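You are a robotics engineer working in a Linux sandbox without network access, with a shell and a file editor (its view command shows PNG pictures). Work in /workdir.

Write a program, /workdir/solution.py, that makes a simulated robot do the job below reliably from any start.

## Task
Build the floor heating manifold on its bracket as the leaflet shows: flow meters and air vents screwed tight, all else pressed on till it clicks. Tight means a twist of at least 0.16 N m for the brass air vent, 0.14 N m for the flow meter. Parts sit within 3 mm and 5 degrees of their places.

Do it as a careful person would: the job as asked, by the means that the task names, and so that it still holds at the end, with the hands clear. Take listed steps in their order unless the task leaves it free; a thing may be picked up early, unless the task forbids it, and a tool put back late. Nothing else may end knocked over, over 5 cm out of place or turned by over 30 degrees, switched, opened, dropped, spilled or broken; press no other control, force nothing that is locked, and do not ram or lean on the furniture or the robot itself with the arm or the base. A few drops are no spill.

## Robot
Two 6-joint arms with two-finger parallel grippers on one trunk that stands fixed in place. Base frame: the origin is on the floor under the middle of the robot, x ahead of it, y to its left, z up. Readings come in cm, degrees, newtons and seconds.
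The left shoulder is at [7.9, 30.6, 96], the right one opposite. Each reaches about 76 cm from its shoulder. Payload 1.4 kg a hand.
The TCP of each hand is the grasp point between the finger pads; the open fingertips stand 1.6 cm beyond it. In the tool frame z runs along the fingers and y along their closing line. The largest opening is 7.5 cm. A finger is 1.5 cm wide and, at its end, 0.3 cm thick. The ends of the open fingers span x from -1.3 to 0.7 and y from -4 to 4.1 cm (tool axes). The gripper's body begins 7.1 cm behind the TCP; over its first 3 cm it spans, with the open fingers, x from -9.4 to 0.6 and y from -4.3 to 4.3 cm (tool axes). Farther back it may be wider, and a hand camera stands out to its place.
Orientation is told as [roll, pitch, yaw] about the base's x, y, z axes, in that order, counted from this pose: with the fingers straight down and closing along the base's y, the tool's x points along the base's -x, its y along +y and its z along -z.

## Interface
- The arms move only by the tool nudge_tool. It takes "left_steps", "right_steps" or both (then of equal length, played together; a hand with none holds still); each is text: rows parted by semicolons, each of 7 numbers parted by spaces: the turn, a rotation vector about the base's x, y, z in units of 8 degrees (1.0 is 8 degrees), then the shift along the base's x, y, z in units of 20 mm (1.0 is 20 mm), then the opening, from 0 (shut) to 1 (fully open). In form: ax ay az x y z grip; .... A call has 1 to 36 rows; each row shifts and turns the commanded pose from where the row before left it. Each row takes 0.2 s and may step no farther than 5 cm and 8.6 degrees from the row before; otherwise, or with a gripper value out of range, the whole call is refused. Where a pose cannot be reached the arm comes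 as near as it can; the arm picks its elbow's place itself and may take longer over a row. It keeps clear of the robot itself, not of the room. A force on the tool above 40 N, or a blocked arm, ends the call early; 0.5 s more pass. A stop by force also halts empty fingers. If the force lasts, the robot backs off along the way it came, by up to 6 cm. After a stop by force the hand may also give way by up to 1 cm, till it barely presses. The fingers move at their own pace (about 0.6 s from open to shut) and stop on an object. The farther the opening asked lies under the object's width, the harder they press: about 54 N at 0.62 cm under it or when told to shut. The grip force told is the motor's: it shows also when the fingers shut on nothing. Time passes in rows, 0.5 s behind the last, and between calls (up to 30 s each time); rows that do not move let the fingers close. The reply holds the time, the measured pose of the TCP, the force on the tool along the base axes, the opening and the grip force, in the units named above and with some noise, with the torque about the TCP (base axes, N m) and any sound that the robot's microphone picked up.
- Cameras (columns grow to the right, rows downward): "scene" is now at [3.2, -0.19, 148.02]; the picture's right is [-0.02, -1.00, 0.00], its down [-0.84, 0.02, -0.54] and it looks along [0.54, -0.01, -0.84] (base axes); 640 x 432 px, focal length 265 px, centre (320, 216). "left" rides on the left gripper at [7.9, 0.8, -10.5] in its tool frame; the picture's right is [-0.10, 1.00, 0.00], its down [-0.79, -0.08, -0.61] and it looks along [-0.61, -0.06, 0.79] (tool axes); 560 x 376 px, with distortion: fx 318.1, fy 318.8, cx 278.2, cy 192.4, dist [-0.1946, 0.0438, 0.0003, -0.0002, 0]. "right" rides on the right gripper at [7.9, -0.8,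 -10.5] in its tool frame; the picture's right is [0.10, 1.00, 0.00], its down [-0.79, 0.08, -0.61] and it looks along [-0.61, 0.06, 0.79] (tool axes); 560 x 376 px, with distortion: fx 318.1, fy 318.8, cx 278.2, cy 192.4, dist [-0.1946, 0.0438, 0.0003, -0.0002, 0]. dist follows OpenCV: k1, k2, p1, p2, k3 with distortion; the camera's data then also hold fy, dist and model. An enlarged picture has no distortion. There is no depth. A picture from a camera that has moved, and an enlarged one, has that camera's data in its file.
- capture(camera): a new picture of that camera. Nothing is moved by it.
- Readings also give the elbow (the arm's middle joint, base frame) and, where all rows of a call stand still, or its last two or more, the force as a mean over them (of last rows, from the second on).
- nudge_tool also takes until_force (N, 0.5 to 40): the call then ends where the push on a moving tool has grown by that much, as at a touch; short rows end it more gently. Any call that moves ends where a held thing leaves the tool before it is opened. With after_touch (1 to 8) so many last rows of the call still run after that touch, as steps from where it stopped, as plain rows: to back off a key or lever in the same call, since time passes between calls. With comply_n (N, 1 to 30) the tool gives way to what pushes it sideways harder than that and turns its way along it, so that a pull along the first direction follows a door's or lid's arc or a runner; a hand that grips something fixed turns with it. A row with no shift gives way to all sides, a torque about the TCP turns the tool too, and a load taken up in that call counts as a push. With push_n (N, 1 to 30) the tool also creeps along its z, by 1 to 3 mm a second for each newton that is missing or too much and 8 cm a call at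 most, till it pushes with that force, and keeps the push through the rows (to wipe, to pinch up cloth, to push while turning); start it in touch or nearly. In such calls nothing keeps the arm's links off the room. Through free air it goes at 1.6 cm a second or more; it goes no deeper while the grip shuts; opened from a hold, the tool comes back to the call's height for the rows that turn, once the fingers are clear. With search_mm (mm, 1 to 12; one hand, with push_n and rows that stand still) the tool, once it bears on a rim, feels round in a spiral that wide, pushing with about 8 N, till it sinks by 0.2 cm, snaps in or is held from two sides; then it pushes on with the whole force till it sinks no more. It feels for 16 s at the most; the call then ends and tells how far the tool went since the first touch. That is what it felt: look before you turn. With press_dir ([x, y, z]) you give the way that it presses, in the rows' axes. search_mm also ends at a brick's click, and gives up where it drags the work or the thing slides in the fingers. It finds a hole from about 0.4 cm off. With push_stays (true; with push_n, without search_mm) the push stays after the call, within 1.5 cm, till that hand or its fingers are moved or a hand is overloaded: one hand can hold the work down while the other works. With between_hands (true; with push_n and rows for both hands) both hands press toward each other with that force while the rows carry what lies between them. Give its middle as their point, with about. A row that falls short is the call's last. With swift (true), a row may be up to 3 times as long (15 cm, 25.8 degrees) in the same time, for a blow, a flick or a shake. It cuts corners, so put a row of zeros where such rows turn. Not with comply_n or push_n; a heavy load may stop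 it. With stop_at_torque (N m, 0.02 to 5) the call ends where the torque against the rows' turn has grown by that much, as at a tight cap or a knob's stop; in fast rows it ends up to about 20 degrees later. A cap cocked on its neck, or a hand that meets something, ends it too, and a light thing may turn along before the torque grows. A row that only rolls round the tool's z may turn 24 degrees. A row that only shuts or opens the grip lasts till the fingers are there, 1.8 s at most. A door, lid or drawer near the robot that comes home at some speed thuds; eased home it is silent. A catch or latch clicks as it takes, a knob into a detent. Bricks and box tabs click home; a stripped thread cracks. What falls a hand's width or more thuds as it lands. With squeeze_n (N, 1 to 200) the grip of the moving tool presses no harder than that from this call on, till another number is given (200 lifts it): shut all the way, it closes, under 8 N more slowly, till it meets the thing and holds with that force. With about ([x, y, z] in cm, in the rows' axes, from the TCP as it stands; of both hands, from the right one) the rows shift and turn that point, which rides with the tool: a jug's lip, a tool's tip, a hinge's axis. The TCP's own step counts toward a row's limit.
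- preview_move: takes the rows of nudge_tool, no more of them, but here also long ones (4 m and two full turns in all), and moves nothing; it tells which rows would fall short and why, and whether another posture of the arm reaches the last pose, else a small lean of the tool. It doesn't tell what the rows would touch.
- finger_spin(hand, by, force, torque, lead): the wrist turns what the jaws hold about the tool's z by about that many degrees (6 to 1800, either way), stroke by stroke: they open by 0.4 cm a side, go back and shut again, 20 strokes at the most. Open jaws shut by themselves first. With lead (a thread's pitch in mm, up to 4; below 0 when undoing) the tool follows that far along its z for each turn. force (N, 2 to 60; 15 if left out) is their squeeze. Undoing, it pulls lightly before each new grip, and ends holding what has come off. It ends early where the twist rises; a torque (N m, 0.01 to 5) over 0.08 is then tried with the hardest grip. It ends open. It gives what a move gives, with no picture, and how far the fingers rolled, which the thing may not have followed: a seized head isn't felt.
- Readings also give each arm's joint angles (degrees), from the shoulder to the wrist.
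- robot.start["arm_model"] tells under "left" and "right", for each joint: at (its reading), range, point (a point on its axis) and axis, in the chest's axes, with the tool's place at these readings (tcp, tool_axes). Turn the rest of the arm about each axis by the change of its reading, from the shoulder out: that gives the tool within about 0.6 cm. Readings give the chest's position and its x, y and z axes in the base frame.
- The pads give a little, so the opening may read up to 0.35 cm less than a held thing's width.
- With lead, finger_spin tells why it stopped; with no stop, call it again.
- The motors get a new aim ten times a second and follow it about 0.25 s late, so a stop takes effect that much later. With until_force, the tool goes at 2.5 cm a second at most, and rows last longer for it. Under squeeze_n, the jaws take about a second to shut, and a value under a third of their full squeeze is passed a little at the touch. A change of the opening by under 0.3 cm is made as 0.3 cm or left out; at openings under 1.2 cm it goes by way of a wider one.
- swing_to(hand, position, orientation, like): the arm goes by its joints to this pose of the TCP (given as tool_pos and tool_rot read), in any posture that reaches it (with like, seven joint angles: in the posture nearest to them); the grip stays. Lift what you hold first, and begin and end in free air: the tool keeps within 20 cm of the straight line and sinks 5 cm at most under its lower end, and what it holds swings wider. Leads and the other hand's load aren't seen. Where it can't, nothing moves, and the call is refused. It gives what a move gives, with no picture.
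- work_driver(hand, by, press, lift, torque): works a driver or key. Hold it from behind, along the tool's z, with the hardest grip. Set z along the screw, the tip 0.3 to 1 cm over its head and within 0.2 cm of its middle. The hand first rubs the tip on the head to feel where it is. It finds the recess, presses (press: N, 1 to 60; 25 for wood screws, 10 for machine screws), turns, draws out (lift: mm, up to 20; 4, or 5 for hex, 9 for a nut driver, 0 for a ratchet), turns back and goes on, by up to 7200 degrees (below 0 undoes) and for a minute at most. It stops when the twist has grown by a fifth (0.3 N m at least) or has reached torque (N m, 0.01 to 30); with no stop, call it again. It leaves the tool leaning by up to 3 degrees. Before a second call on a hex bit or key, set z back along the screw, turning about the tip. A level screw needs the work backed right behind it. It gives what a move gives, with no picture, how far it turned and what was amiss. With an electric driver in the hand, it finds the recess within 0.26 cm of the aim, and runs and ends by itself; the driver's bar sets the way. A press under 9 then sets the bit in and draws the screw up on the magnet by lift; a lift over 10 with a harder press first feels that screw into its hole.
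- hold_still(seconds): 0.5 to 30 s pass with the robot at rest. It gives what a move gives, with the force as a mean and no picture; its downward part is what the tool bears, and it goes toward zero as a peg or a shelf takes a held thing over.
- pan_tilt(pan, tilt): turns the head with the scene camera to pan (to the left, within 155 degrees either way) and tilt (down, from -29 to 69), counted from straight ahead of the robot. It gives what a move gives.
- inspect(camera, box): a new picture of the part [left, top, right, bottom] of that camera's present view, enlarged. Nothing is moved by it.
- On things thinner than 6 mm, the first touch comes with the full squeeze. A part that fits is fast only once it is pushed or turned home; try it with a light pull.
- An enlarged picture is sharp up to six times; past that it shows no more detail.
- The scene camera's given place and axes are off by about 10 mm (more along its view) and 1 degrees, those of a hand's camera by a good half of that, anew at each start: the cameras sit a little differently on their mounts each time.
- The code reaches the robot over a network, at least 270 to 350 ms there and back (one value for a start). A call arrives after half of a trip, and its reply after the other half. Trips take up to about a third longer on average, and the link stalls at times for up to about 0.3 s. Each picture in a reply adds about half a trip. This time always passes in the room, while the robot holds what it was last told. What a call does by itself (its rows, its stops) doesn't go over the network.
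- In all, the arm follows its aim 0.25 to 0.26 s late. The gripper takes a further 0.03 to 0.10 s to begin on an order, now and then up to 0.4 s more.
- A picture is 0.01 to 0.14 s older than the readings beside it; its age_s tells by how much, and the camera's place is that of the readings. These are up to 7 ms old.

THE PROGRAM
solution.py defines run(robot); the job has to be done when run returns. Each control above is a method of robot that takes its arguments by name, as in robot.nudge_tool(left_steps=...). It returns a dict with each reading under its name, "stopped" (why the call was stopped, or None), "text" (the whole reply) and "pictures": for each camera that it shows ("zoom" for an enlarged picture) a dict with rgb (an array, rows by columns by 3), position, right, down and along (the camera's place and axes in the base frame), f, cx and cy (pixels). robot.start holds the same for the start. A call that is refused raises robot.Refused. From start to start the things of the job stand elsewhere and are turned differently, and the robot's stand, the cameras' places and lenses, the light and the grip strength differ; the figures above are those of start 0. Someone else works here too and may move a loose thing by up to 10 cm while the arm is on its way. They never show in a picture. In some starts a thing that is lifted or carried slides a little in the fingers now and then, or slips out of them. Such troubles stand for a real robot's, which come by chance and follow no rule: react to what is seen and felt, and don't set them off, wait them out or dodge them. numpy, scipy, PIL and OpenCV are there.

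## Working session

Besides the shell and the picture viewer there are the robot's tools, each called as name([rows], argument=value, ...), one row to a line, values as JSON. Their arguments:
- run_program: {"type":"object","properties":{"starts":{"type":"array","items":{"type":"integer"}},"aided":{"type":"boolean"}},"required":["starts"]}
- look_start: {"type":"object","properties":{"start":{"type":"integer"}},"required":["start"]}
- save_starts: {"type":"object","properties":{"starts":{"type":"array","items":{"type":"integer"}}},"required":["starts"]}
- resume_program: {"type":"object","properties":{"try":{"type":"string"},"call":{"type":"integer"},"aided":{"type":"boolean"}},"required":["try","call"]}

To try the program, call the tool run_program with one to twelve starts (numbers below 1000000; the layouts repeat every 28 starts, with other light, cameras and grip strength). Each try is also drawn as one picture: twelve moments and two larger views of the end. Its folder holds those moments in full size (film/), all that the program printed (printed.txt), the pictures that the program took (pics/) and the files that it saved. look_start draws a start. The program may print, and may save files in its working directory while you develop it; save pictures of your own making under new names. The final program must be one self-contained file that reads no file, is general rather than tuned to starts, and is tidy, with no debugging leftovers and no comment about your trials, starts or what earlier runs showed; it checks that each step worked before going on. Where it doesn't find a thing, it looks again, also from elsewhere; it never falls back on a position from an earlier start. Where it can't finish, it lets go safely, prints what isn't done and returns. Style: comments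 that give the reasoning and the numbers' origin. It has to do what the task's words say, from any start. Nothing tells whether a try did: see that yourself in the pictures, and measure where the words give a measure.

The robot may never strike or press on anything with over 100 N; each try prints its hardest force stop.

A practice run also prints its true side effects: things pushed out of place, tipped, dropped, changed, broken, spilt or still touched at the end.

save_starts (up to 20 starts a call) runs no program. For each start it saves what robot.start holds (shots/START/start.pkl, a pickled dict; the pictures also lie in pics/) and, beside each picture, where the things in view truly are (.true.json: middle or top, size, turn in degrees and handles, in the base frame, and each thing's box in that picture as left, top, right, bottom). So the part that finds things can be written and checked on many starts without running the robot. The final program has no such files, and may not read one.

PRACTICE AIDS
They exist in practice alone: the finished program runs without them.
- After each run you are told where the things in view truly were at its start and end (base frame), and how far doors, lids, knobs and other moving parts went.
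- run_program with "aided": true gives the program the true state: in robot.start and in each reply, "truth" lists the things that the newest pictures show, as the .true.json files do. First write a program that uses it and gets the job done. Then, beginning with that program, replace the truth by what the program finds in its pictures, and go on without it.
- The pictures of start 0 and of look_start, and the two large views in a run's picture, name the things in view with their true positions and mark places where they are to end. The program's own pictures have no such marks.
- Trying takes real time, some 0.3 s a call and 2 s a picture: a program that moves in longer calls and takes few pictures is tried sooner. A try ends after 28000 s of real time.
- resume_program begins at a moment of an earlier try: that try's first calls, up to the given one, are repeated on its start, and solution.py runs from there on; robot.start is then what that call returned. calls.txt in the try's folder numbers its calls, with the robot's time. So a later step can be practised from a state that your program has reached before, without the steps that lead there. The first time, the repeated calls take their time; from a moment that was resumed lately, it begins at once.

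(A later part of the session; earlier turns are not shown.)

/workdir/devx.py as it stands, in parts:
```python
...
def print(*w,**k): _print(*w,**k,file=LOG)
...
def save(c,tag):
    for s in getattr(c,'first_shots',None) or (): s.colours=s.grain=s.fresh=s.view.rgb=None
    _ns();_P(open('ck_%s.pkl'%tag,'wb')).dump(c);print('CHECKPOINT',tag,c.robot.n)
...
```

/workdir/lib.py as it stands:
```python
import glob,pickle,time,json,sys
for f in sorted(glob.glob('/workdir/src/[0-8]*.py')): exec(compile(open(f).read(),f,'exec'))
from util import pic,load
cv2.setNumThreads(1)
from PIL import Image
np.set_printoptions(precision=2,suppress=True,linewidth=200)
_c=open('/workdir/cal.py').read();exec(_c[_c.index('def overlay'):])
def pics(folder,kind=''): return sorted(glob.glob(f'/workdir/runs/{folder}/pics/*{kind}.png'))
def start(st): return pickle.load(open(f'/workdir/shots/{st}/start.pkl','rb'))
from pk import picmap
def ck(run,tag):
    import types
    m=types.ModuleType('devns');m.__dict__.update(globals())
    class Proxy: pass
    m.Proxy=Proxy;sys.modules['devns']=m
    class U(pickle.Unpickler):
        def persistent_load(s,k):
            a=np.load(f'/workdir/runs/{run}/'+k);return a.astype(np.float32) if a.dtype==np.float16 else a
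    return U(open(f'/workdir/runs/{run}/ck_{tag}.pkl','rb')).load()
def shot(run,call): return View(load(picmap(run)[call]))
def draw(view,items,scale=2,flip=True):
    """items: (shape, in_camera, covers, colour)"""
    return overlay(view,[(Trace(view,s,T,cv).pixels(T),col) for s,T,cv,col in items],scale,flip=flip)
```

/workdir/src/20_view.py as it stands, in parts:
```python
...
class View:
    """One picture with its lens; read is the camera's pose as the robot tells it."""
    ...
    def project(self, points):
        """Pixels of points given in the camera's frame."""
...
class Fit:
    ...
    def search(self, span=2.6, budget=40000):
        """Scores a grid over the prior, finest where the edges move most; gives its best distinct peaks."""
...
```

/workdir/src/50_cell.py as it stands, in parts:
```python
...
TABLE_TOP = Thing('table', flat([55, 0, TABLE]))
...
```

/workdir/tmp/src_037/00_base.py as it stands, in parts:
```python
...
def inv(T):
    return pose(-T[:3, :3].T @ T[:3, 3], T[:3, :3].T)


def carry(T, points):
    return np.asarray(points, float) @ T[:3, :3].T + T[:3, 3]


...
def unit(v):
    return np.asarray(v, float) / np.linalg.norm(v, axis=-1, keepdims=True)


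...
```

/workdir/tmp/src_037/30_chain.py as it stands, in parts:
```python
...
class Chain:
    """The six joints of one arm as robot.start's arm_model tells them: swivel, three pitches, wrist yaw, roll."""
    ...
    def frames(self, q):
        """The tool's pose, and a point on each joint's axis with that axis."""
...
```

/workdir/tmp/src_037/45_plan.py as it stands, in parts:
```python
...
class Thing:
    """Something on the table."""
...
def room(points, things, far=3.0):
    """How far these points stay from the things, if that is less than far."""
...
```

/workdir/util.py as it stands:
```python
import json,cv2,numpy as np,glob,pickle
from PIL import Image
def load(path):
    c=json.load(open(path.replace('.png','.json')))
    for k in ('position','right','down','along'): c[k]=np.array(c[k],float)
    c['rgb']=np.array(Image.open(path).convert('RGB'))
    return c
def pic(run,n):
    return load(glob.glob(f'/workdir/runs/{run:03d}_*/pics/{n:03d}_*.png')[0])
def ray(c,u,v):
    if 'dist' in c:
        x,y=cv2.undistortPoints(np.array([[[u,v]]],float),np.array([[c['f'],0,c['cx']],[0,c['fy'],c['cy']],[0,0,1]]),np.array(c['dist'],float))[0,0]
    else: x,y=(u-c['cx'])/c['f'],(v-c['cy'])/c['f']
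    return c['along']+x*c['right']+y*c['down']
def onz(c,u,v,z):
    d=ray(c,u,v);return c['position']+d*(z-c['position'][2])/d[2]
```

```bash
cd /workdir; for s in 31 34 36 39 41 45; do echo "## $s"; grep -nE "plan |thing |passed its|blocked|TRUTH|examined" runs/037_start$s/log.txt | grep -E -B5 "SAID.*(passed its|blocked)" | cut -c1-175 | sed -E 's/Grip\(height=([0-9.]+).*\) /G\1 /; s/  +/ /g; s/\(the readings.*//; s/np.float64//g; s/hardest press[^,]*,//' | grep -v "^[0-9]*[:-][a-z]" | head -34; done
```

```text
## 31
568:[833 1708] thing air vent 0.0 0 [0. 0. 0. 0. 0. 0. 0. 0. 0. 0. 0. 0.]
576:[843 1727] examined air vent 0.17 0.4 [ 52.48 -17.63 76.01] 81.55 [((0.12), 52), ((0.17), 82), ((0.13), 45), ((0.12), 83), (np.flo
577: TRUTH air vent [([57.6, -18.3, 88.7], 0), ([52.3, -19.1, 76.9], 90)] KNOWN [(array([ 52.48, -17.63, 76.58]), 82)] missing []
578:[843 1727] plan 0.6 right air vent [ 49.99 -16.2 ] 81.55 (3.2, 0.4, 3.24) 75 15.0 -15.0 -52.5
580:[845 1739] thing air vent 0.46 99 [-0. 0. 0. 0. 0.01 -0.01 0.35 -0.03 -0.14 -1.54 0.57 10.81]
581: [846] SAID ['stopped in row 6 (right hand): the force on the tool passed its limit at 46 N 
## 34
300:[514 1096] thing air vent 0.78 174 [-0.01 -0.01 -0.02 0.03 0.09 -0. 0.02 0.02 0. -0. -0.01 0. ]
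301:[516 1098] thing air vent 0.76 360 [-0. 0. 0.02 -0.01 0.1 -0. 0.01 -0.01 -0. 0. -0.02 0. ]
308:[531 1128] examined air vent 0.53 0.68 [ 60.5 -18.81 76.01] 84.42 [((0.53), 84), ((0.34), 84), ((0.24), 97), ((0.15), 89), (np.fl
309: TRUTH air vent [([61.5, -19.1, 75.7], 87), ([62.5, -13.3, 88.7], 0)] KNOWN [(array([ 60.5 , -18.81, 76.47]), 84)] missing []
310:[531 1128] plan 0.03 right air vent [ 63.37 -19.05] 84.42 (2.7, 0, 3.24) -60 -165 -180 None
311: [532] SAID ['stopped in row 13 (right hand): the force on the tool passed its limit at 47 N 
316:[542 1172] examined air vent 0.53 0.68 [ 60.55 -18.8 76.01] 84.82 [((0.53), 85), ((0.25), 77), ((0.26), 101), ((0.13), 89), (np.f
317: TRUTH air vent [([61.5, -19.1, 75.7], 87), ([62.5, -13.3, 88.7], 0)] KNOWN [(array([ 60.55, -18.8 , 76.46]), 85)] missing []
318:[542 1172] plan 0.02 right air vent [ 63.43 -19.06] 84.82 (2.7, 0, 3.24) -60 -165 -180 None
319: [543] SAID ['stopped in row 12 (right hand): the force on the tool passed its limit at 49 N 
327:[553 1217] examined air vent 0.51 0.67 [ 60.51 -18.8 76.02] 84.54 [((0.51), 85), ((0.35), 82), ((0.17), 23), ((0.16), 150), (np.f
328: TRUTH air vent [([61.5, -19.1, 75.7], 87), ([62.5, -13.3, 88.7], 0)] KNOWN [(array([ 60.51, -18.8 , 76.48]), 85)] missing []
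329:[553 1217] plan 0.04 right air vent [ 63.39 -19.06] 84.54 (2.7, 0, 3.24) -60 -165 -180 None
330: [554] SAID ['stopped in row 12 (right hand): the force on the tool passed its limit at 53 N 
--
350:[578 1303] examined air vent 0.57 0.72 [ 60.77 -18.59 75.87] 86.42 [((0.57), 86), ((0.25), 163), ((0.16), 108), ((0.19), 29), (np.
351: TRUTH air vent [([61.5, -19.1, 75.7], 87), ([62.5, -13.3, 88.7], 0)] KNOWN [(array([ 60.77, -18.59, 76.14]), 86)] missing []
356:[585 1325] examined air vent 0.5 0.66 [ 60.57 -18.77 75.98] 84.68 [((0.5), 85), ((0.33), 83), ((0.18), 88), ((0.17), 114), (np.flo
357: TRUTH air vent [([61.5, -19.1, 75.7], 87), ([62.5, -13.3, 88.7], 0)] KNOWN [(array([ 60.57, -18.77, 76.39]), 85)] missing []
358:[585 1325] plan 0.0 right air vent [ 63.45 -19.02] 84.68 (3.9, 0, 3.24) -60 -165 -180 None
359: [586] SAID ['stopped in row 13 (right hand): the force on the tool passed its limit at 46 N 
## 36
328:[538 1139] thing air vent 0.72 359 [-0.01 0.01 0.01 0.01 0.01 0. 0.02 -0.02 -0. -0. -0. -0. ]
374:[631 1337] plan 0.48 right air vent [ 61.27 -35.11] 91.27 (3.2, 0.4, 3.24) 60 15.0 15.0 -60.0
377:[633 1349] thing air vent 0.82 139 [-0. -0. -0. -0. 0. -0. 0.09 0.04 0.06 0.72 0.44 0.41]
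380:[635 1352] thing air vent 0.41 155 [ 0.04 0.02 -0.01 0.04 -0.01 0.03 -0.19 -0.11 0.06 -0.95 -0.58 -0.97]
382:[635 1352] thing air vent 0.82 137 [ 0.01 0.03 0.02 0.01 -0. 0. -0.29 -1.28 -0.55 0.13 0.05 -1.25]
383: [636] SAID ['the right forearm leant on something, up to 45 N', ' trunk or arm so far: 45 N', 'stopped in row 8 (right hand): the arm was blocked 
390:[643 1374] examined air vent 0.62 0.76 [ 59.88 -32.45 77.87] 90.59 [((0.62), 91), ((0.47), 93), ((0.2), 79), ((0.17), 70), (np.flo
391: TRUTH air vent [([62.5, -13.3, 88.7], 0), ([59.4, -31.1, 77.9], 90)] KNOWN [(array([ 59.88, -32.45, 77.84]), 91)] missing []
392:[643 1374] plan 0.51 right air vent [ 61.34 -34.95] 90.59 (3.2, 0.4, 3.24) 55 15.0 15.0 -60.0
395:[645 1386] thing air vent 0.84 146 [-0. -0. 0. -0. 0. -0. 0.06 0.04 -0.02 0.22 0.12 0.54]
396: [646] SAID ['the right forearm leant on something, up to 45 N', ' trunk or arm so far: 45 N', 'stopped in row 6 (right hand): the arm was blocked 
403:[653 1406] examined air vent 0.58 0.7 [ 59.72 -32.46 78.04] 90.21 [((0.58), 90), ((0.35), 77), ((0.52), 89), ((0.37), 91), (np.flo
404: TRUTH air vent [([62.5, -13.3, 88.7], 0), ([59.4, -31.1, 77.9], 90)] KNOWN [(array([ 59.72, -32.46, 77.83]), 90)] missing []
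405:[653 1406] plan 0.47 right air vent [ 61.23 -34.94] 90.21 (3.2, 0.4, 3.24) 55 15.0 15.0 -60.0
409:[656 1424] thing air vent 0.87 137 [-0.01 -0. 0.01 -0. 0.01 -0. 0.22 0.02 -0.15 -0.64 -0.38 -0.16]
410: [657] SAID ['the right forearm leant on something, up to 46 N', ' trunk or arm so far: 46 N', 'stopped in row 5 (right hand): the arm was blocked 
420:[664 1444] examined air vent 0.55 0.66 [ 59.81 -32.51 77.96] 90.51 [((0.55), 91), ((0.36), 72), ((0.31), 81), ((0.42), 93), (np.fl
421: TRUTH air vent [([62.5, -13.3, 88.7], 0), ([59.4, -31.1, 77.9], 90)] KNOWN [(array([ 59.81, -32.51, 77.84]), 91)] missing []
422:[664 1444] plan 0.47 right air vent [ 61.31 -34.99] 90.51 (3.2, 0.4, 3.24) 55 15.0 15.0 -60.0
426:[667 1462] thing air vent 0.86 149 [-0. 0. -0. 0. 0. -0. 0.08 -0.03 0.01 0.27 0.15 -0.17]
427: [668] SAID ['the right forearm leant on something, up to 38 N', ' trunk or arm so far: 46 N', 'stopped in row 5 (right hand): the arm was blocked 
434:[675 1482] examined air vent 0.58 0.7 [ 59.76 -32.48 78.03] 90.23 [((0.58), 90), ((0.4), 75), ((0.55), 91), ((0.33), 83), (np.floa
435: TRUTH air vent [([62.5, -13.3, 88.7], 0), ([59.4, -31.1, 77.9], 90)] KNOWN [(array([ 59.76, -32.48, 77.83]), 90)] missing []
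436:[675 1482] plan 0.48 right air vent [ 61.25 -34.97] 90.23 (3.2, 0.4, 3.24) 55 15.0 15.0 -60.0
440:[678 1500] thing air vent 0.85 135 [-0. -0. 0. 0. 0.01 -0. 0.16 0. -0.06 -0.58 -0.35 0.06]
441: [679] SAID ['the right forearm leant on something, up to 47 N', ' trunk or arm so far: 47 N', 'stopped in row 7 (right hand): the arm was blocked 
--
448:[686 1520] examined air vent 0.59 0.74 [ 59.79 -32.65 77.97] 91.6 [((0.59), 92), ((0.47), 86), ((0.2), 79), ((0.17), 11), (np.floa
449: TRUTH air vent [([62.5, -13.3, 88.7], 0), ([59.4, -31.1, 77.9], 90)] KNOWN [(array([ 59.79, -32.65, 77.87]), 92)] missing []
450:[686 1520] plan 0.65 right air vent [ 61.16 -35.21] 91.6 (3.2, 0.4, 3.24) 60 15.0 15.0 -60.0
453:[688 1532] thing air vent 0.84 106 [-0.01 -0.04 0. -0.03 0.01 -0.01 0.34 0.9 -0.1 0.14 0.18 3.73]
456:[690 1535] thing air vent 0.77 123 [ 0.07 0.11 0.11 0.03 -0.01 0. -0.32 -0.43 -0.62 -1.1 -0.68 0.22]
457: [691] SAID ['the right forearm leant on something, up to 45 N', ' trunk or arm so far: 47 N', 'stopped in row 5 (right hand): the arm was blocked 
--
## 39
712:[1016 2258] thing red thermometer 0.89 263 [ 0.01 0.01 -0. -0.01 0.04 -0. -0.01 -0.01 0.01 0.32 -1.84 0.01]
721:[1032 2291] thing red thermometer 0.84 113 [-0. -0. 0. -0. 0. 0. 0.13 0.07 -0.15 0.02 -4.58 -2.19]
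722:[1032 2291] plan 0.86 right red thermometer [ 34.48 -24.87] 85.42 (2.25, 0.15, 4.0) 65 7.5 -7.5 -22.5
724:[1034 2298] thing red thermometer 0.64 152 [ 0. 0. -0. 0. -0.02 -0. -0.33 -0.06 0.01 0.07 3.93 1.03]
726:[1036 2302] thing red thermometer 0.66 161 [ 0.04 -0.02 0. -0.01 -0.03 -0.01 -0.41 0.15 -0.04 0.01 0.94 1.1 ]
727: [1037] SAID ['stopped in row 6 (right hand): the force on the tool passed its limit at 45 N 
--
733:[1045 2319] examined red thermometer 0.46 0.66 [ 36.02 -24.97 75.91] 88.32 [((0.46), 88), ((0.21), 124), ((0.16), 149), ((0.4), 92
746: TRUTH red thermometer [([37.8, -24.4, 76.0], 90)] KNOWN [(array([ 36.02, -24.97, 75.99]), 88)] missing ['collar']
747:[1045 2319] plan 0.85 right red thermometer [ 34.38 -24.9 ] 88.32 (2.25, 0.15, 4.0) 65 7.5 -7.5 -22.5
749:[1047 2327] thing red thermometer 0.67 139 [ 0. 0. 0. 0. -0. -0. -0.21 -0.01 -0.09 -0.05 -0.28 1.23]
751:[1049 2330] thing red thermometer 0.66 162 [ 0. -0.01 -0. -0.01 -0.02 0. -0.05 0.18 0.06 0.02 1.78 0.66]
752: [1051] SAID ['stopped in row 4 (right hand): the force on the tool passed its limit at 50 N 
--
779:[1070 2369] thing blue thermometer 0.63 466 [ 0.06 0. -0.04 -0.1 -0.4 0. -0.24 -0.01 0. 0.02 0.1 -0. ]
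780:[1072 2371] thing blue thermometer 0.75 552 [-0.01 0.02 -0.07 -0.04 -0.26 0. 0.06 -0.09 0.01 0.01 0.08 0. ]
799:[1094 2414] plan 0.71 right red thermometer [ 34.39 -24.85] 88.18 (2.25, 0.15, 4.0) 70 7.5 -22.5 -22.5
801:[1096 2422] thing red thermometer 0.71 141 [ 0. 0. 0. 0. -0.01 -0. -0.19 -0.03 -0.17 0.12 3.55 2.48]
803:[1098 2426] thing red thermometer 0.65 165 [ 0.03 -0. 0. -0. 0. -0. -0.33 0.03 -0.01 -0.01 -1.81 0.43]
804: [1100] SAID ['stopped in row 4 (right hand): the force on the tool passed its limit at 43 N 
809:[1110 2449] examined red thermometer 0.4 0.54 [ 37.04 -24.76 75.26] 91.32 [((0.21), 124), ((0.38), 88), ((0.14), 150), ((0.4), 91)
812:[1112 2453] examined collar 0.0 0.01 [ 36.02 -25.31 75.95] 77.01 [((0.0), 71), ((0.0), 147), ((0.0), 77), ((0.0), 31), (
813: TRUTH red thermometer [([37.8, -24.4, 76.0], 90)] KNOWN [(array([ 37.04, -24.76, 75.26]), 91)] missing ['collar']
814:[1112 2453] plan 0.7 right red thermometer [ 35.39 -24.74] 91.32 (2.25, 0.15, 4.0) 70 -7.5 -22.5 -22.5
815: [1113] SAID ['stopped in row 13 (right hand): the force on the tool passed its limit at 48 N 
--
820:[1123 2480] examined red thermometer 0.44 0.66 [ 36.01 -24.94 75.88] 86.71 [((0.21), 123), ((0.44), 87), ((0.16), 146), ((0.41), 9
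833: TRUTH red thermometer [([37.8, -24.4, 76.0], 90)] KNOWN [(array([ 36.01, -24.94, 75.98]), 87)] missing ['collar']
834:[1123 2480] plan 0.71 right red thermometer [ 34.36 -24.86] 86.71 (2.25, 0.15, 4.0) 70 7.5 -22.5 -22.5
836:[1125 2488] thing red thermometer 0.68 138 [ 0. 0. -0. 0. -0.01 -0. -0.25 -0.08 0.07 0. 2.75 2.53]
838:[1127 2492] thing red thermometer 0.63 158 [-0.01 -0.01 0.01 -0.01 -0.01 0. 0.15 0.22 -0.25 0.02 2.27 0.38]
839: [1129] SAID ['stopped in row 5 (right hand): the force on the tool passed its limit at 43 N 
--
856:[1146 2532] examined collar 0.0 0.0 [ 37.35 -24.96 75.09] 17.12 [((0.0), 17)]
## 41
387: TRUTH collar [([45.0, 3.7, 74.9], 0), ([46.2, -3.3, 75.8], 134), ([43.5, -2.1, 74.9], 0)] KNOWN [(array([44.43, -2.12, 75.77]), 133)] missing []
388:[655 1414] plan 0.9 right collar [42.44 -1.15] 0.0 (0.3, 0.3, 3.2) 45 -22.5 22.5 7.5
389:[658 1428] thing collar 0.76 92 [ 0. -0.01 -0.08 -0.03 0.04 -0. -0.02 0.09 0. 0.01 0. -0. ]
390:[660 1431] thing collar 0.82 116 [-0.01 0.04 -0.04 -0.03 0.01 0. 0.02 -0.09 0. 0.01 -0. -0. ]
391:[662 1433] thing collar 0.65 359 [ 0.01 0. 0.04 -0.03 -0.1 0. -0.02 -0. -0. 0. 0.01 0. ]
406: [689] SAID ['stopped in row 5 (right hand): the force on the tool passed its limit at 43 N 
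## 45
63: TRUTH red bar [([54.5, 25.9, 78.2], 90)] KNOWN [(array([55.26, 26.08, 78.63]), 90)] missing []
64:[71 161] plan 0.58 left red bar [55.8 28.21] 89.8 (3.35, 0.2, 2.56) 55 -135 -135 None
66:[73 182] thing red bar 0.77 789 [-0.01 -0. 0.03 -0. 0.02 0. 0.31 0.15 -0.39 1.23 -0.6 0.06]
68:[75 186] thing red bar 0.74 783 [ 0.02 -0.06 0.07 -0.01 -0. -0.06 -0.08 0.27 -0.22 -0.53 0.6 0.43]
70:[80 196] thing red bar 0.74 615 [ 0.12 -0.1 0.2 0. -0.02 -0.05 -0.43 0.43 -0.59 -0.04 1.49 0.33]
71: [81] SAID ['stopped in row 8 (left hand): the force on the tool passed its limit at 41 N 
--
75: TRUTH red bar [([54.4, 26.3, 78.2], 90)] KNOWN [(array([55.15, 26.54, 78.59]), 90)] missing []
76:[89 210] plan 0.53 left red bar [55.69 28.67] 89.88 (3.35, 0.2, 2.56) 55 -135 -135 None
78:[91 232] thing red bar 0.76 794 [-0.01 -0. 0.02 -0. 0.01 0. 0.28 0.12 -0.35 1.15 -0.57 0.08]
80:[93 235] thing red bar 0.74 839 [ 0.01 -0.08 0.07 -0.02 0.01 -0.07 -0.06 0.43 -0.27 -0.55 0.41 0.71]
82:[98 245] thing red bar 0.74 612 [ 0.05 -0.1 0.22 0.01 0.02 -0.06 -0.24 0.53 -0.85 -0.19 1.27 0.57]
83: [99] SAID ['stopped in row 4 (left hand): the force on the tool passed its limit at 42 N 
90: TRUTH red bar [([54.4, 27.1, 78.2], 90)] KNOWN [(array([55.16, 27.39, 78.5 ]), 90)] missing []
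91:[104 252] plan 0.46 left red bar [55.69 29.52] 89.93 (3.35, 0.2, 2.56) 55 -135 -135 None
93:[106 275] thing red bar 0.75 776 [-0.01 -0.01 0.02 -0. 0.01 0. 0.19 0.16 -0.34 1. -0.48 0.06]
95:[108 278] thing red bar 0.7 825 [-0.02 -0.09 0.07 -0.02 0.02 -0.08 0.11 0.45 -0.29 -0.5 0.57 0.83]
96: [109] SAID ['the left forearm leant on something, up to 19 N', 'stopped in row 8 (left hand): the arm was blocked (hand on something outside); the commanded pose is now 
--
126:[153 371] thing red bar 0.81 581 [ 0.01 0.01 0. 0. -0. 0.01 -0.02 -0.03 -0.01 0.11 0.14 -0.05]
147:[178 419] plan 0.81 right flow meter [ 68.66 -31.92] 0.0 (4.3, 0.5, 1.6) 65 45.0 52.5 0.0
148:[181 433] thing flow meter 0.85 107 [ 0.06 0.05 0.14 0.09 0.01 -0. -0.14 -0.15 -0. -0. -0. -0. ]
149:[183 436] thing flow meter 0.8 136 [-0.04 0.01 0.11 0.15 -0.03 0. 0.03 -0.01 -0. -0.01 0. 0. ]
150:[186 440] thing flow meter 0.75 222 [-0.03 -0.01 -0.03 0.04 0.05 0. 0.03 0.01 0. -0. -0. 0. ]
186: [255] SAID ['stopped in row 8 (left hand): the force on the tool passed its limit at 40 N 
--
188: TRUTH flow meter [([62.9, -21.2, 78.6], 0), ([64.5, -27.0, 78.6], 0), ([62.5, 4.0, 89.2], 0)] KNOWN [(array([64.4 , 4.76, 89.53]), 0)] missing []
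212:[302 696] plan 0.81 right flow meter [ 65.28 -20.4 ] 0.0 (3.0, 0.5, 1.6) 55 -15.0 45.0 0.0
213:[305 709] thing flow meter 0.82 123 [ 0.02 0.02 0.07 0.03 -0.05 0. -0.11 -0.21 -0. -0. 0. -0. ]
214:[307 712] thing flow meter 0.84 114 [-0.05 0.09 0.09 0.03 -0.02 0. 0.07 -0.18 -0. -0. 0. -0. ]
215:[312 718] thing flow meter 0.76 217 [-0.02 -0.01 -0.07 -0.13 -0.09 -0. 0.03 0.03 0. 0.02 0.01 -0. ]
238: [354] SAID ['stopped in row 3 (right hand): the arm was blocked; the commanded pose is now the measured one']
240: [355] SAID ['stopped in row 1 (right hand): the arm was blocked; the commanded pose is now the measured one']
```

```bash
cd /workdir; cat > t50.py <<'E'
exec(open('lib.py').read())
st=start(0)
ch=Chain(st['arm_model']['right'],np.array(st['chest position']))
print(ch.rest);print(ch.points);print(ch.axes)
print('in tool',carry(inv(ch.tool),ch.points),carry(inv(ch.tool),ch.wrist))
print(ch.axes@ch.tool[:3,:3])
E
python t50.py; ls runs/037_start36/film | head -20
```

```text
[ 6.51  0.81 98.4  80.47 89.63  6.09]
[[  5.98 -30.01  91.88]
 [  7.97 -29.78  95.97]
 [  8.34 -29.74 122.37]
 [ 33.32 -26.89 124.37]
 [ 37.29 -26.44 116.99]
 [ 33.38 -26.86 113.44]]
[[ 0.    0.    1.  ]
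 [-0.11  0.99  0.  ]
 [-0.11  0.99  0.  ]
 [-0.11  0.99  0.  ]
 [-0.99 -0.11 -0.01]
 [ 0.    0.01 -1.  ]]
in tool [[ 23.12  -3.1    8.31]
 [ 21.11  -2.86   4.23]
 [ 20.61  -2.64 -22.17]
 [ -4.4    0.05 -24.03]
 [ -8.33   0.42 -16.63]
 [ -4.4   -0.   -13.1 ]] [ -4.4   -0.   -16.63]
[[-0.    0.01 -1.  ]
 [ 0.11  0.99  0.01]
 [ 0.11  0.99  0.01]
 [ 0.11  0.99  0.01]
 [ 0.99 -0.11  0.  ]
 [ 0.    0.    1.  ]]
00_0s.png
01_43s.png
02_130s.png
03_244s.png
04_379s.png
05_579s.png
06_877s.png
07_1085s.png
08_1337s.png
09_1754s.png
10_2167s.png
11_2623s.png
```

```bash
cd /workdir; python - <<'E'
from PIL import Image
a=Image.open('runs/037_start36/film/08_1337s.png');print(a.size)
b=Image.open('start0/pics/000_scene.png');print(b.size)
E
ls runs/037_start36/film runs/037_start39/film
```

```text
(640, 400)
(640, 432)
runs/037_start36/film:
00_0s.png
01_43s.png
02_130s.png
03_244s.png
04_379s.png
05_579s.png
06_877s.png
07_1085s.png
08_1337s.png
09_1754s.png
10_2167s.png
11_2623s.png

runs/037_start39/film:
00_0s.png
01_81s.png
02_144s.png
03_240s.png
04_383s.png
05_590s.png
06_946s.png
07_1169s.png
08_1442s.png
09_1774s.png
10_2189s.png
11_2593s.png
```

View /workdir/runs/037_start36/film.png

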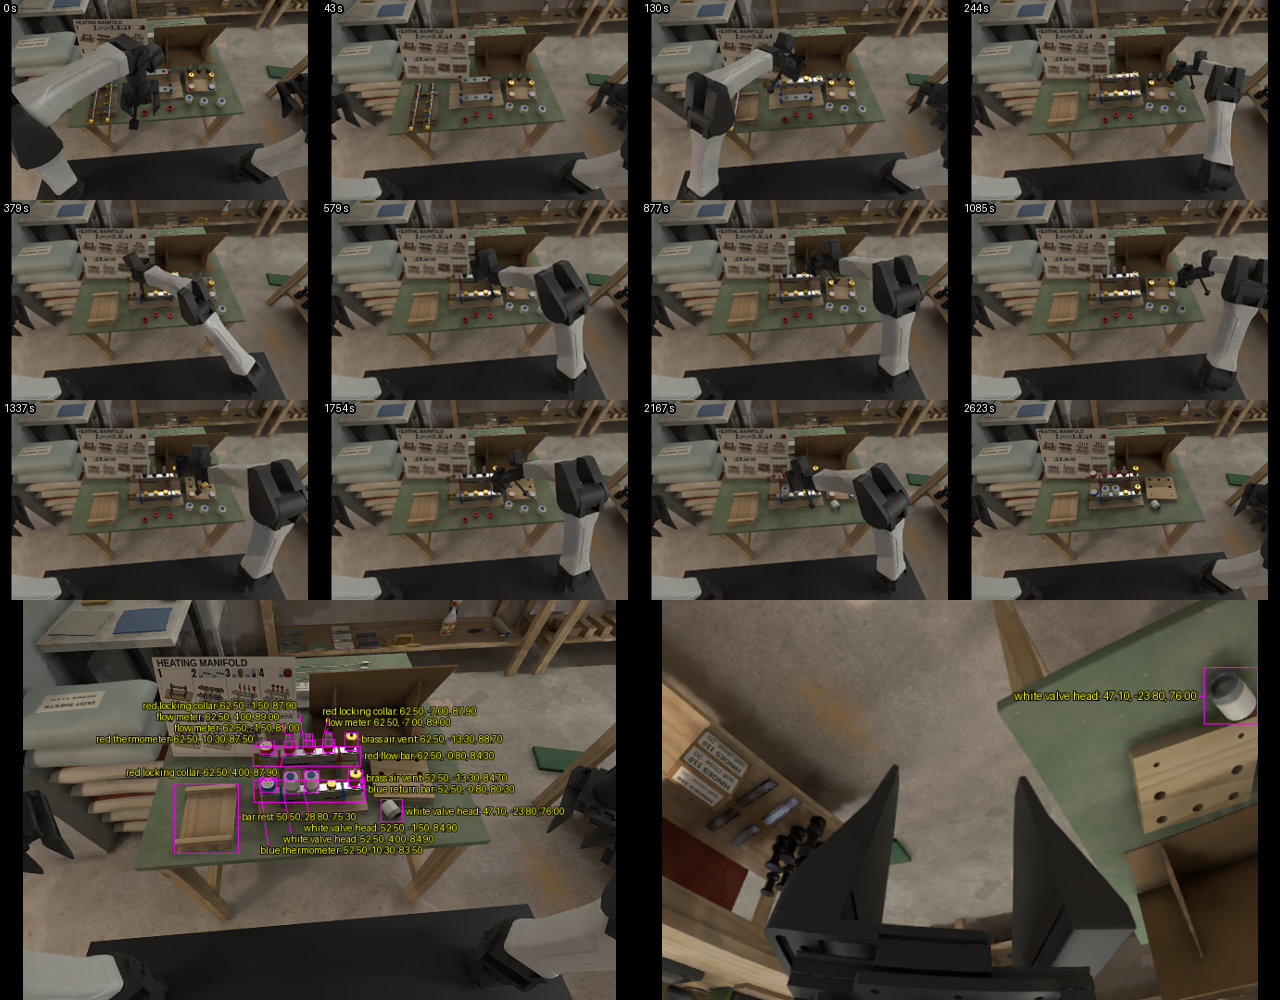

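```bash
cd /workdir; python pk.py 037_start28 2 1 037_start28:4 037_start31:4 037_start36:4 037_start41:4; python - <<'E'
import json,glob
for s in range(0,18):
    for f in glob.glob(f'shots/{s}/pics/*scene.true.json'):
        d=json.load(open(f));d=d if isinstance(d,list) else d.get('things',d)
        print(s,[(t['name'],t['centre'],t.get('size'),t['yaw']) for t in d if t['name'] not in ('flow meter','red locking collar','brass air vent','white valve head','red thermometer','blue thermometer','red flow bar','blue return bar')])
E
```

```text
0 [('bar rest', [51.5, 24.8, 75.3], [15.0, 22.0, 2.6], -67.0)]
1 [('bar rest', [54.7, 18.8, 75.3], [15.0, 22.0, 2.6], -80.0)]
2 [('bar rest', [49.1, 27.2, 75.3], [15.0, 22.0, 2.6], -93.0)]
3 [('bar rest', [52.8, 20.4, 75.3], [15.0, 22.0, 2.6], -88.0)]
4 [('bar rest', [49.7, 24.9, 75.3], [15.0, 22.0, 2.6], -84.0)]
5 [('bar rest', [54.5, 28.9, 75.3], [15.0, 22.0, 2.6], -96.0)]
6 [('bar rest', [55.9, 27.1, 75.3], [15.0, 22.0, 2.6], -95.0)]
7 [('bar rest', [49.5, 17.3, 75.3], [15.0, 22.0, 2.6], -86.0)]
8 [('drilled parts block', [59.5, -29.5, 75.1], [18.0, 17.5, 2.2], -96.0)]
9 [('bar rest', [55.3, 29.9, 75.3], [15.0, 22.0, 2.6], -96.0)]
10 [('bar rest', [56.2, 25.3, 75.3], [15.0, 22.0, 2.6], -97.0)]
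11 [('bar rest', [48.3, 20.7, 75.3], [15.0, 22.0, 2.6], -69.0)]
12 [('bar rest', [49.9, 28.1, 75.3], [15.0, 22.0, 2.6], -91.0)]
13 [('drilled parts block', [59.8, -33.4, 75.1], [18.0, 17.5, 2.2], -102.0)]
14 [('bar rest', [50.3, 25.4, 75.3], [15.0, 22.0, 2.6], -80.0)]
15 [('bar rest', [52.6, 26.7, 75.3], [15.0, 22.0, 2.6], -95.0)]
16 [('drilled parts block', [59.3, -29.6, 75.1], [18.0, 17.5, 2.2], -101.0)]
17 [('bar rest', [55.3, 28.5, 75.3], [15.0, 22.0, 2.6], -66.0)]
```

View /workdir/tmp/m.png

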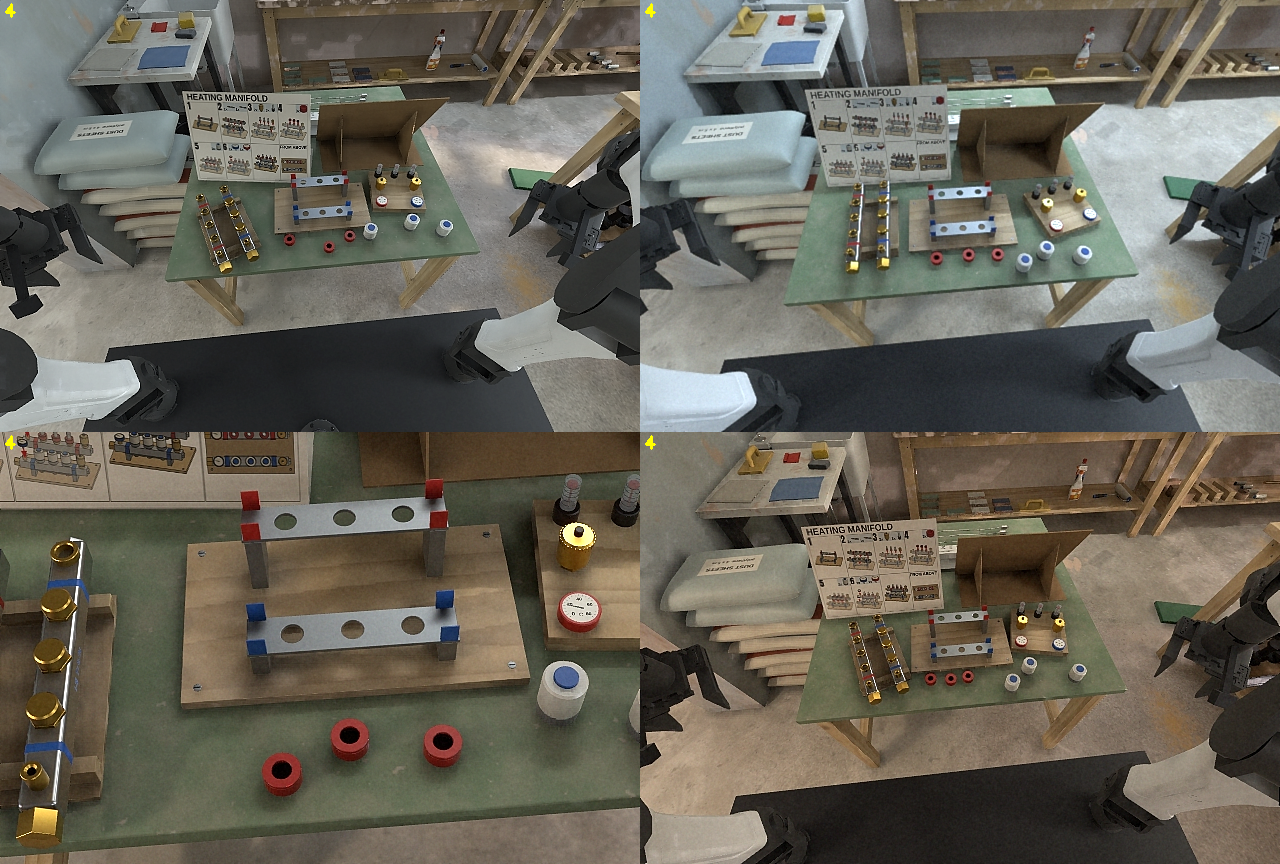

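```bash
cd /workdir; cat > t51.py <<'E'
exec(open('lib.py').read())
import sys
for run,call in [('037_start31',846),('037_start34',532),('037_start36',636),('037_start36',657),('037_start36',1100),('037_start39',1037),('037_start39',1100),('037_start41',689),('037_start45',81),('037_start45',109),('037_start45',255),('037_start45',354),('037_start42',274)]:
    if call==1100 and '36' in run:
        import re
        call=[int(re.search(r'\[(\d+)\]',l).group(1)) for l in open(f'runs/{run}/log.txt') if 'SAID' in l and 'passed its' in l][0]
    L=[l for l in pickle.load(open(f'runs/{run}/looks.pkl','rb')) if l['call']<call][-1]
    c=ck(run,'prep');arm=c.arms[L['side']]
    T,pts,axes=arm.chain.frames(L['q']);E=L['T']@inv(T)
    things=[Thing(n,P) for n,P,f in L['things']]+[TABLE_TOP]
    print(run,call,L['call'],L['side'],'q',L['q'].round(0),'tcp',L['T'][:3,3].round(1),'z',L['T'][:3,2].round(2),'x',L['T'][:3,0].round(2),'held',L['held'] and L['held'][0])
    named={'fingerroot':carry(L['T'],[-9.4,0,-4.6]),'body10':carry(L['T'],[-4.4,0,-10]),'body13':carry(L['T'],[-4.4,0,-13]),'wrist':carry(L['T'],[-4.4,0,-16.6]),'yawmotor':carry(E,pts[4]),'pitch':carry(E,pts[3]),'fore8':carry(E,pts[3]+8*unit(pts[2]-pts[3])),'cam':(L['T']@L['mount'])[:3,3]}
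    out=[]
    for k,p in named.items():
        d=[(room(p[None],[t],30),t.name) for t in things];out.append('%s %s %.1f %s'%(k,p.round(0),*min(d)))
    print('    '+' | '.join(out))
E
OMP_NUM_THREADS=1 timeout 500 python t51.py
```

```text
037_start31 846 845 right q [ 3. 65. 41. 77. 74. 29.] tcp [ 51.5 -19.8  83.9] z [-0.02  0.3  -0.95] x [-0.89  0.42  0.15] held None
    fingerroot [ 60. -25.  87.] 6.4 red bar | body10 [ 56. -25.  93.] 6.2 air vent | body13 [ 56. -25.  96.] 7.0 air vent | wrist [ 56. -27.  99.] 8.4 air vent | yawmotor [ 60. -26.  99.] 8.4 air vent | pitch [ 56. -27. 106.] 14.9 air vent | fore8 [ 48. -27. 106.] 14.7 air vent | cam [ 44. -21.  95.] 11.4 bracket
037_start34 532 531 right q [  5.  49.  71.  45.  78. -28.] tcp [ 53.9 -23.7  82. ] z [ 0.26  0.22 -0.94] x [-0.75 -0.57 -0.34] held None
    fingerroot [ 60. -19.  89.] 5.2 red bar | body10 [ 55. -23.  93.] 9.5 red bar | body13 [ 54. -24.  96.] 12.0 red bar | wrist [ 53. -25.  99.] 13.7 air vent | yawmotor [ 57. -24. 100.] 11.5 air vent | pitch [ 51. -25. 106.] 15.6 air vent | fore8 [ 43. -26. 108.] 21.5 air vent | cam [ 45. -32.  88.] 9.0 valve head
037_start36 636 635 right q [  16.   67.   50.   64.  122. -108.] tcp [ 60.2 -28.5  82.1] z [ 0.13 -0.55 -0.83] x [ 0.55 -0.65  0.52] held None
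    fingerroot [ 54. -20.  81.] 3.5 blue bar | body10 [ 56. -20.  88.] 5.6 red bar | body13 [ 56. -19.  91.] 6.2 bracket | wrist [ 55. -17.  94.] 6.1 air vent | yawmotor [ 59. -15.  93.] 2.8 air vent | pitch [ 56. -16. 101.] 9.4 air vent | fore8 [ 48. -19. 103.] 13.4 air vent | cam [ 64. -27.  96.] 10.9 red bar
037_start36 657 656 right q [  17.   66.   49.   69.  126. -104.] tcp [ 59.3 -29.   84.1] z [ 0.12 -0.61 -0.79] x [ 0.53 -0.63  0.56] held None
    fingerroot [ 54. -20.  82.] 3.9 blue bar | body10 [ 56. -20.  90.] 6.9 red bar | body13 [ 55. -18.  92.] 6.7 air vent | wrist [ 55. -16.  95.] 6.5 air vent | yawmotor [ 59. -15.  94.] 3.7 air vent | pitch [ 56. -16. 102.] 10.0 flow meter | fore8 [ 48. -18. 104.] 13.5 air vent | cam [ 63. -27.  97.] 10.6 air vent
037_start36 1001 1000 right q [16. 62. 44. 81. 98. -4.] tcp [ 48.6 -21.9  84.5] z [-0.1  -0.21 -0.97] x [-0.92 -0.36  0.17] held None
    fingerroot [ 58. -18.  87.] 3.8 air vent | body10 [ 54. -18.  93.] 5.8 air vent | body13 [ 54. -18.  96.] 7.8 air vent | wrist [ 54. -17. 100.] 8.6 air vent | yawmotor [ 58. -16.  99.] 7.7 air vent | pitch [ 55. -16. 107.] 15.1 flow meter | fore8 [ 48. -19. 108.] 16.2 air vent | cam [ 42. -23.  97.] 12.0 air vent
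037_start39 1037 1036 right q [ 3. 57. 74. 70. 78.  1.] tcp [ 37.9 -25.3  79. ] z [-0.4   0.15 -0.91] x [-0.92 -0.03  0.4 ] held None
    fingerroot [ 48. -26.  79.] 3.2 block | body10 [ 46. -27.  86.] 6.1 blue bar | body13 [ 47. -27.  89.] 6.7 air vent | wrist [ 48. -28.  92.] 7.6 air vent | yawmotor [ 52. -28.  91.] 6.9 red bar | pitch [ 51. -27.  99.] 8.5 air vent | fore8 [ 44. -28. 103.] 12.4 air vent | cam [ 34. -28.  91.] 11.3 bracket
037_start39 1100 1098 right q [ 3. 54. 79. 66. 79.  1.] tcp [ 37.8 -25.5  78.7] z [-0.35  0.14 -0.93] x [-0.94 -0.04  0.34] held None
    fingerroot [ 48. -26.  80.] 3.5 block | body10 [ 45. -27.  86.] 6.1 blue bar | body13 [ 46. -27.  89.] 6.7 air vent | wrist [ 48. -28.  93.] 7.4 air vent | yawmotor [ 51. -27.  91.] 6.9 red bar | pitch [ 50. -27. 100.] 8.9 air vent | fore8 [ 43. -28. 104.] 13.1 air vent | cam [ 34. -28.  90.] 11.4 bracket
037_start41 689 685 right q [29. 46. 60. 23. 94.  4.] tcp [59.5  0.1 93.6] z [ 0.67  0.31 -0.67] x [-0.63 -0.25 -0.74] held collar
    fingerroot [ 62.   1. 104.] 11.5 flow meter | body10 [ 56.  -2. 104.] 11.5 flow meter | body13 [ 54.  -3. 106.] 13.6 flow meter | wrist [ 51.  -4. 108.] 16.0 flow meter | yawmotor [ 53.  -3. 111.] 18.9 flow meter | pitch [ 46.  -7. 113.] 21.0 flow meter | fore8 [ 39. -11. 114.] 21.8 flow meter | cam [48. -6. 95.] 10.6 air vent
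037_start45 81 80 left q [ 25.  80.  38.  62. 151. -29.] tcp [58.1 24.4 80.7] z [ 0.34  0.8  -0.49] x [-0.7   0.57  0.43] held None
    fingerroot [63. 15. 79.] 3.7 bracket | body10 [58. 14. 84.] 3.0 blue bar | body13 [57. 12. 85.] 1.8 blue bar | wrist [56.  9. 87.] 3.1 blue bar | yawmotor [59.  7. 87.] 3.2 bracket | pitch [56.  9. 94.] 9.6 bracket | fore8 [49. 12. 96.] 12.5 blue bar | cam [50. 21. 89.] 8.5 blue bar
037_start45 109 108 left q [ 24.  76.  43.  61. 149. -30.] tcp [57.7 25.5 81.4] z [ 0.32  0.79 -0.52] x [-0.69  0.57  0.44] held None
    fingerroot [63. 16. 80.] 4.4 bracket | body10 [58. 15. 85.] 3.5 blue bar | body13 [57. 13. 86.] 2.4 blue bar | wrist [55. 10. 88.] 4.2 blue bar | yawmotor [59.  8. 88.] 3.3 bracket | pitch [55. 10. 95.] 10.7 bracket | fore8 [48. 13. 98.] 13.8 bracket | cam [50. 22. 90.] 9.5 blue bar
037_start45 255 215 left q [ 34.  62.  45.  32. 135.  41.] tcp [64.6  4.4 88.4] z [ 0.77  0.33 -0.55] x [-0.49 -0.24 -0.84] held None
    fingerroot [66.  5. 99.] 6.0 flow meter | body10 [59.  2. 98.] 5.1 flow meter | body13 [57.  1. 99.] 7.6 flow meter | wrist [ 54.  -0. 101.] 10.6 flow meter | yawmotor [ 57.  -2. 104.] 11.1 flow meter | pitch [ 50.   3. 107.] 14.2 flow meter | fore8 [ 43.   7. 107.] 19.9 flow meter | cam [53.  0. 87.] 3.9 blue bar
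037_start45 354 341 right q [ 17.  68.  36.  35.  48. -31.] tcp [63.8 -1.6 88.4] z [ 0.3   0.81 -0.51] x [-0.2  -0.47 -0.86] held None
    fingerroot [64. -1. 99.] 6.1 flow meter | body10 [62. -8. 97.] 6.6 flow meter | body13 [ 61. -10.  99.] 9.2 flow meter | wrist [ 60. -13. 101.] 11.8 flow meter | yawmotor [ 62. -12. 103.] 10.9 flow meter | pitch [ 55. -15. 106.] 16.1 flow meter | fore8 [ 47. -17. 105.] 18.5 red bar | cam [ 60. -15.  86.] 3.6 red bar
037_start42 274 273 right q [ 21.  55.  57.  19.  65. -21.] tcp [61.  -3.  88.8] z [ 0.47  0.64 -0.6 ] x [-0.38 -0.47 -0.8 ] held flow meter
    fingerroot [62. -1. 99.] 7.0 flow meter | body10 [58. -7. 98.] 9.8 flow meter | body13 [ 56.  -9. 100.] 11.9 flow meter | wrist [ 55. -12. 102.] 14.5 flow meter | yawmotor [ 57. -11. 105.] 13.2 flow meter | pitch [ 50. -14. 107.] 19.0 flow meter | fore8 [ 42. -16. 109.] 22.2 red bar | cam [ 54. -14.  89.] 5.4 bracket
```

```bash
cd /workdir; python pk.py 037_start39 3 0.8 1034 1036 1045 037_start31:843 037_start31:845 037_start36:1000; grep -n -A14 "EMULATED DROP valve head" runs/037_start36/log.txt | cut -c1-200 | head -5; grep -n -B8 -m1 "passed its" runs/037_start36/log.txt | cut -c1-220
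```

```text
849:EMULATED DROP valve head from [ 45.24 -28.12  86.97] tumble 30
850-   [955] SAID ['hardest press of base, trunk or arm so far: 47 N']
851-   [956] SAID ['hardest press of base, trunk or arm so far: 47 N']
852-valve head, middle boss: the valve head has left the fingers
853-   [957] SAID ['hardest press of base, trunk or arm so far: 47 N']
908-[998 2201]   inspect valve head 0.81 202 [-0.07 -0.04  0.08  0.16  0.03  0.  ]
909-DONE 11 valve head 112 s [52.5, -1.5] t0 z82.2
910-CHECKPOINT 11 998
911-=== STEP 12 valve head right boss
912-[998 2201] plan 0.6 right valve head [ 45.56 -26.13] 87.79 (3.0, 0.5, 4.0) 75 -15.0 7.5 -7.5
913-   [999] SAID ['hardest press of base, trunk or arm so far: 47 N']
914-[1000 2212]   hand 0.34 515 [-0.25  0.1   0.22  0.51 -0.12 -0.34]
915-[1000 2212]   thing valve head 0.73 182 [ 0.06  0.06  0.03  0.04 -0.06  0.01 -0.76 -0.82 -0.72 -2.32  5.06 -0.45]
916:   [1001] SAID ['hardest press of base, trunk or arm so far: 47 N', 'stopped in row 4 (right hand): the force on the tool passed its limit at 51 N (the readings are from after the stop); the commanded pose is now the
```

View /workdir/tmp/m.png

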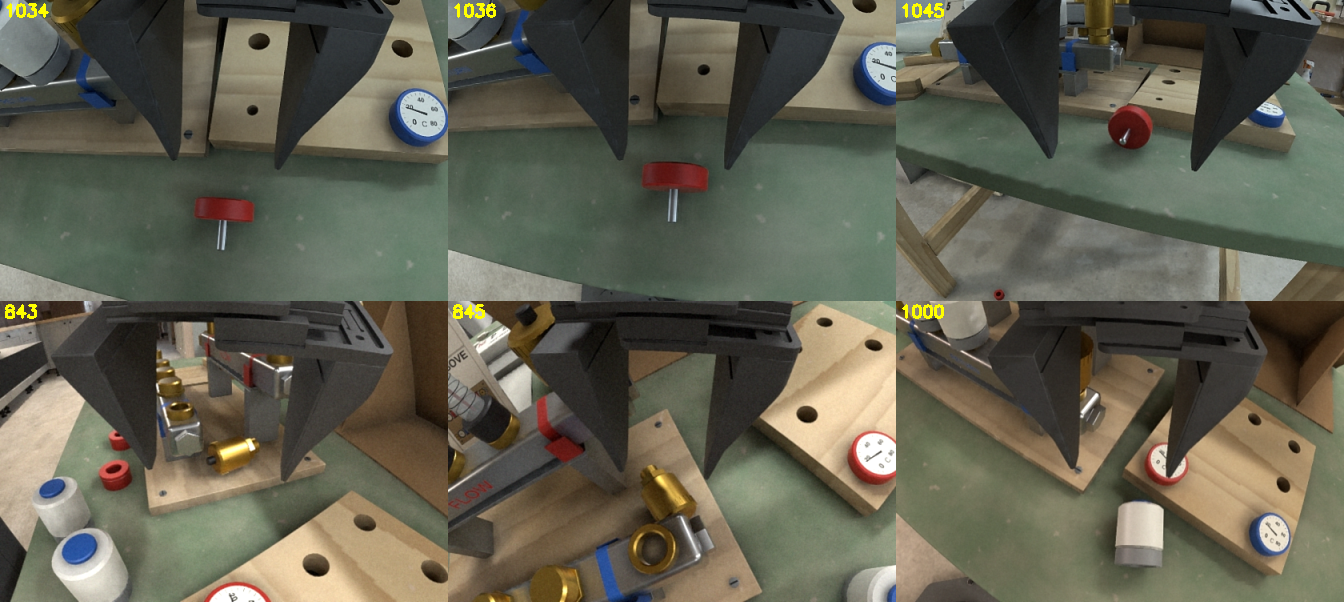

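```bash
cd /workdir; cat > t52.py <<'E'
exec(open('lib.py').read())
ims=[]
for s in (8,13):
    st=start(s);v=View(st['pictures']['scene']);K=3
    im=cv2.resize(np.clip(v.rgb*1.5,0,255).astype(np.uint8),None,fx=K,fy=K,interpolation=cv2.INTER_CUBIC)
    for side in('left','right'):
        ch=Chain(st['arm_model'][side],np.array(st['chest position']));T,p,ax=ch.frames(ch.rest)
        for P in [carry(T,[-4.4,0,z]) for z in(-10,-13,-16.6)]+[p[4],p[3],p[3]+8*unit(p[2]-p[3]),p[2]]:
            c=carry(inv(v.read),P);u=(v.project(c)+.5)*K;cv2.circle(im,tuple(u.astype(int)),int(3*v.focal[0]/c[2]*K),(255,255,0),1)
    ims.append(im[:800])
Image.fromarray(np.vstack(ims)).save('tmp/m.png')
E
python t52.py
```

```text
(no output)
```

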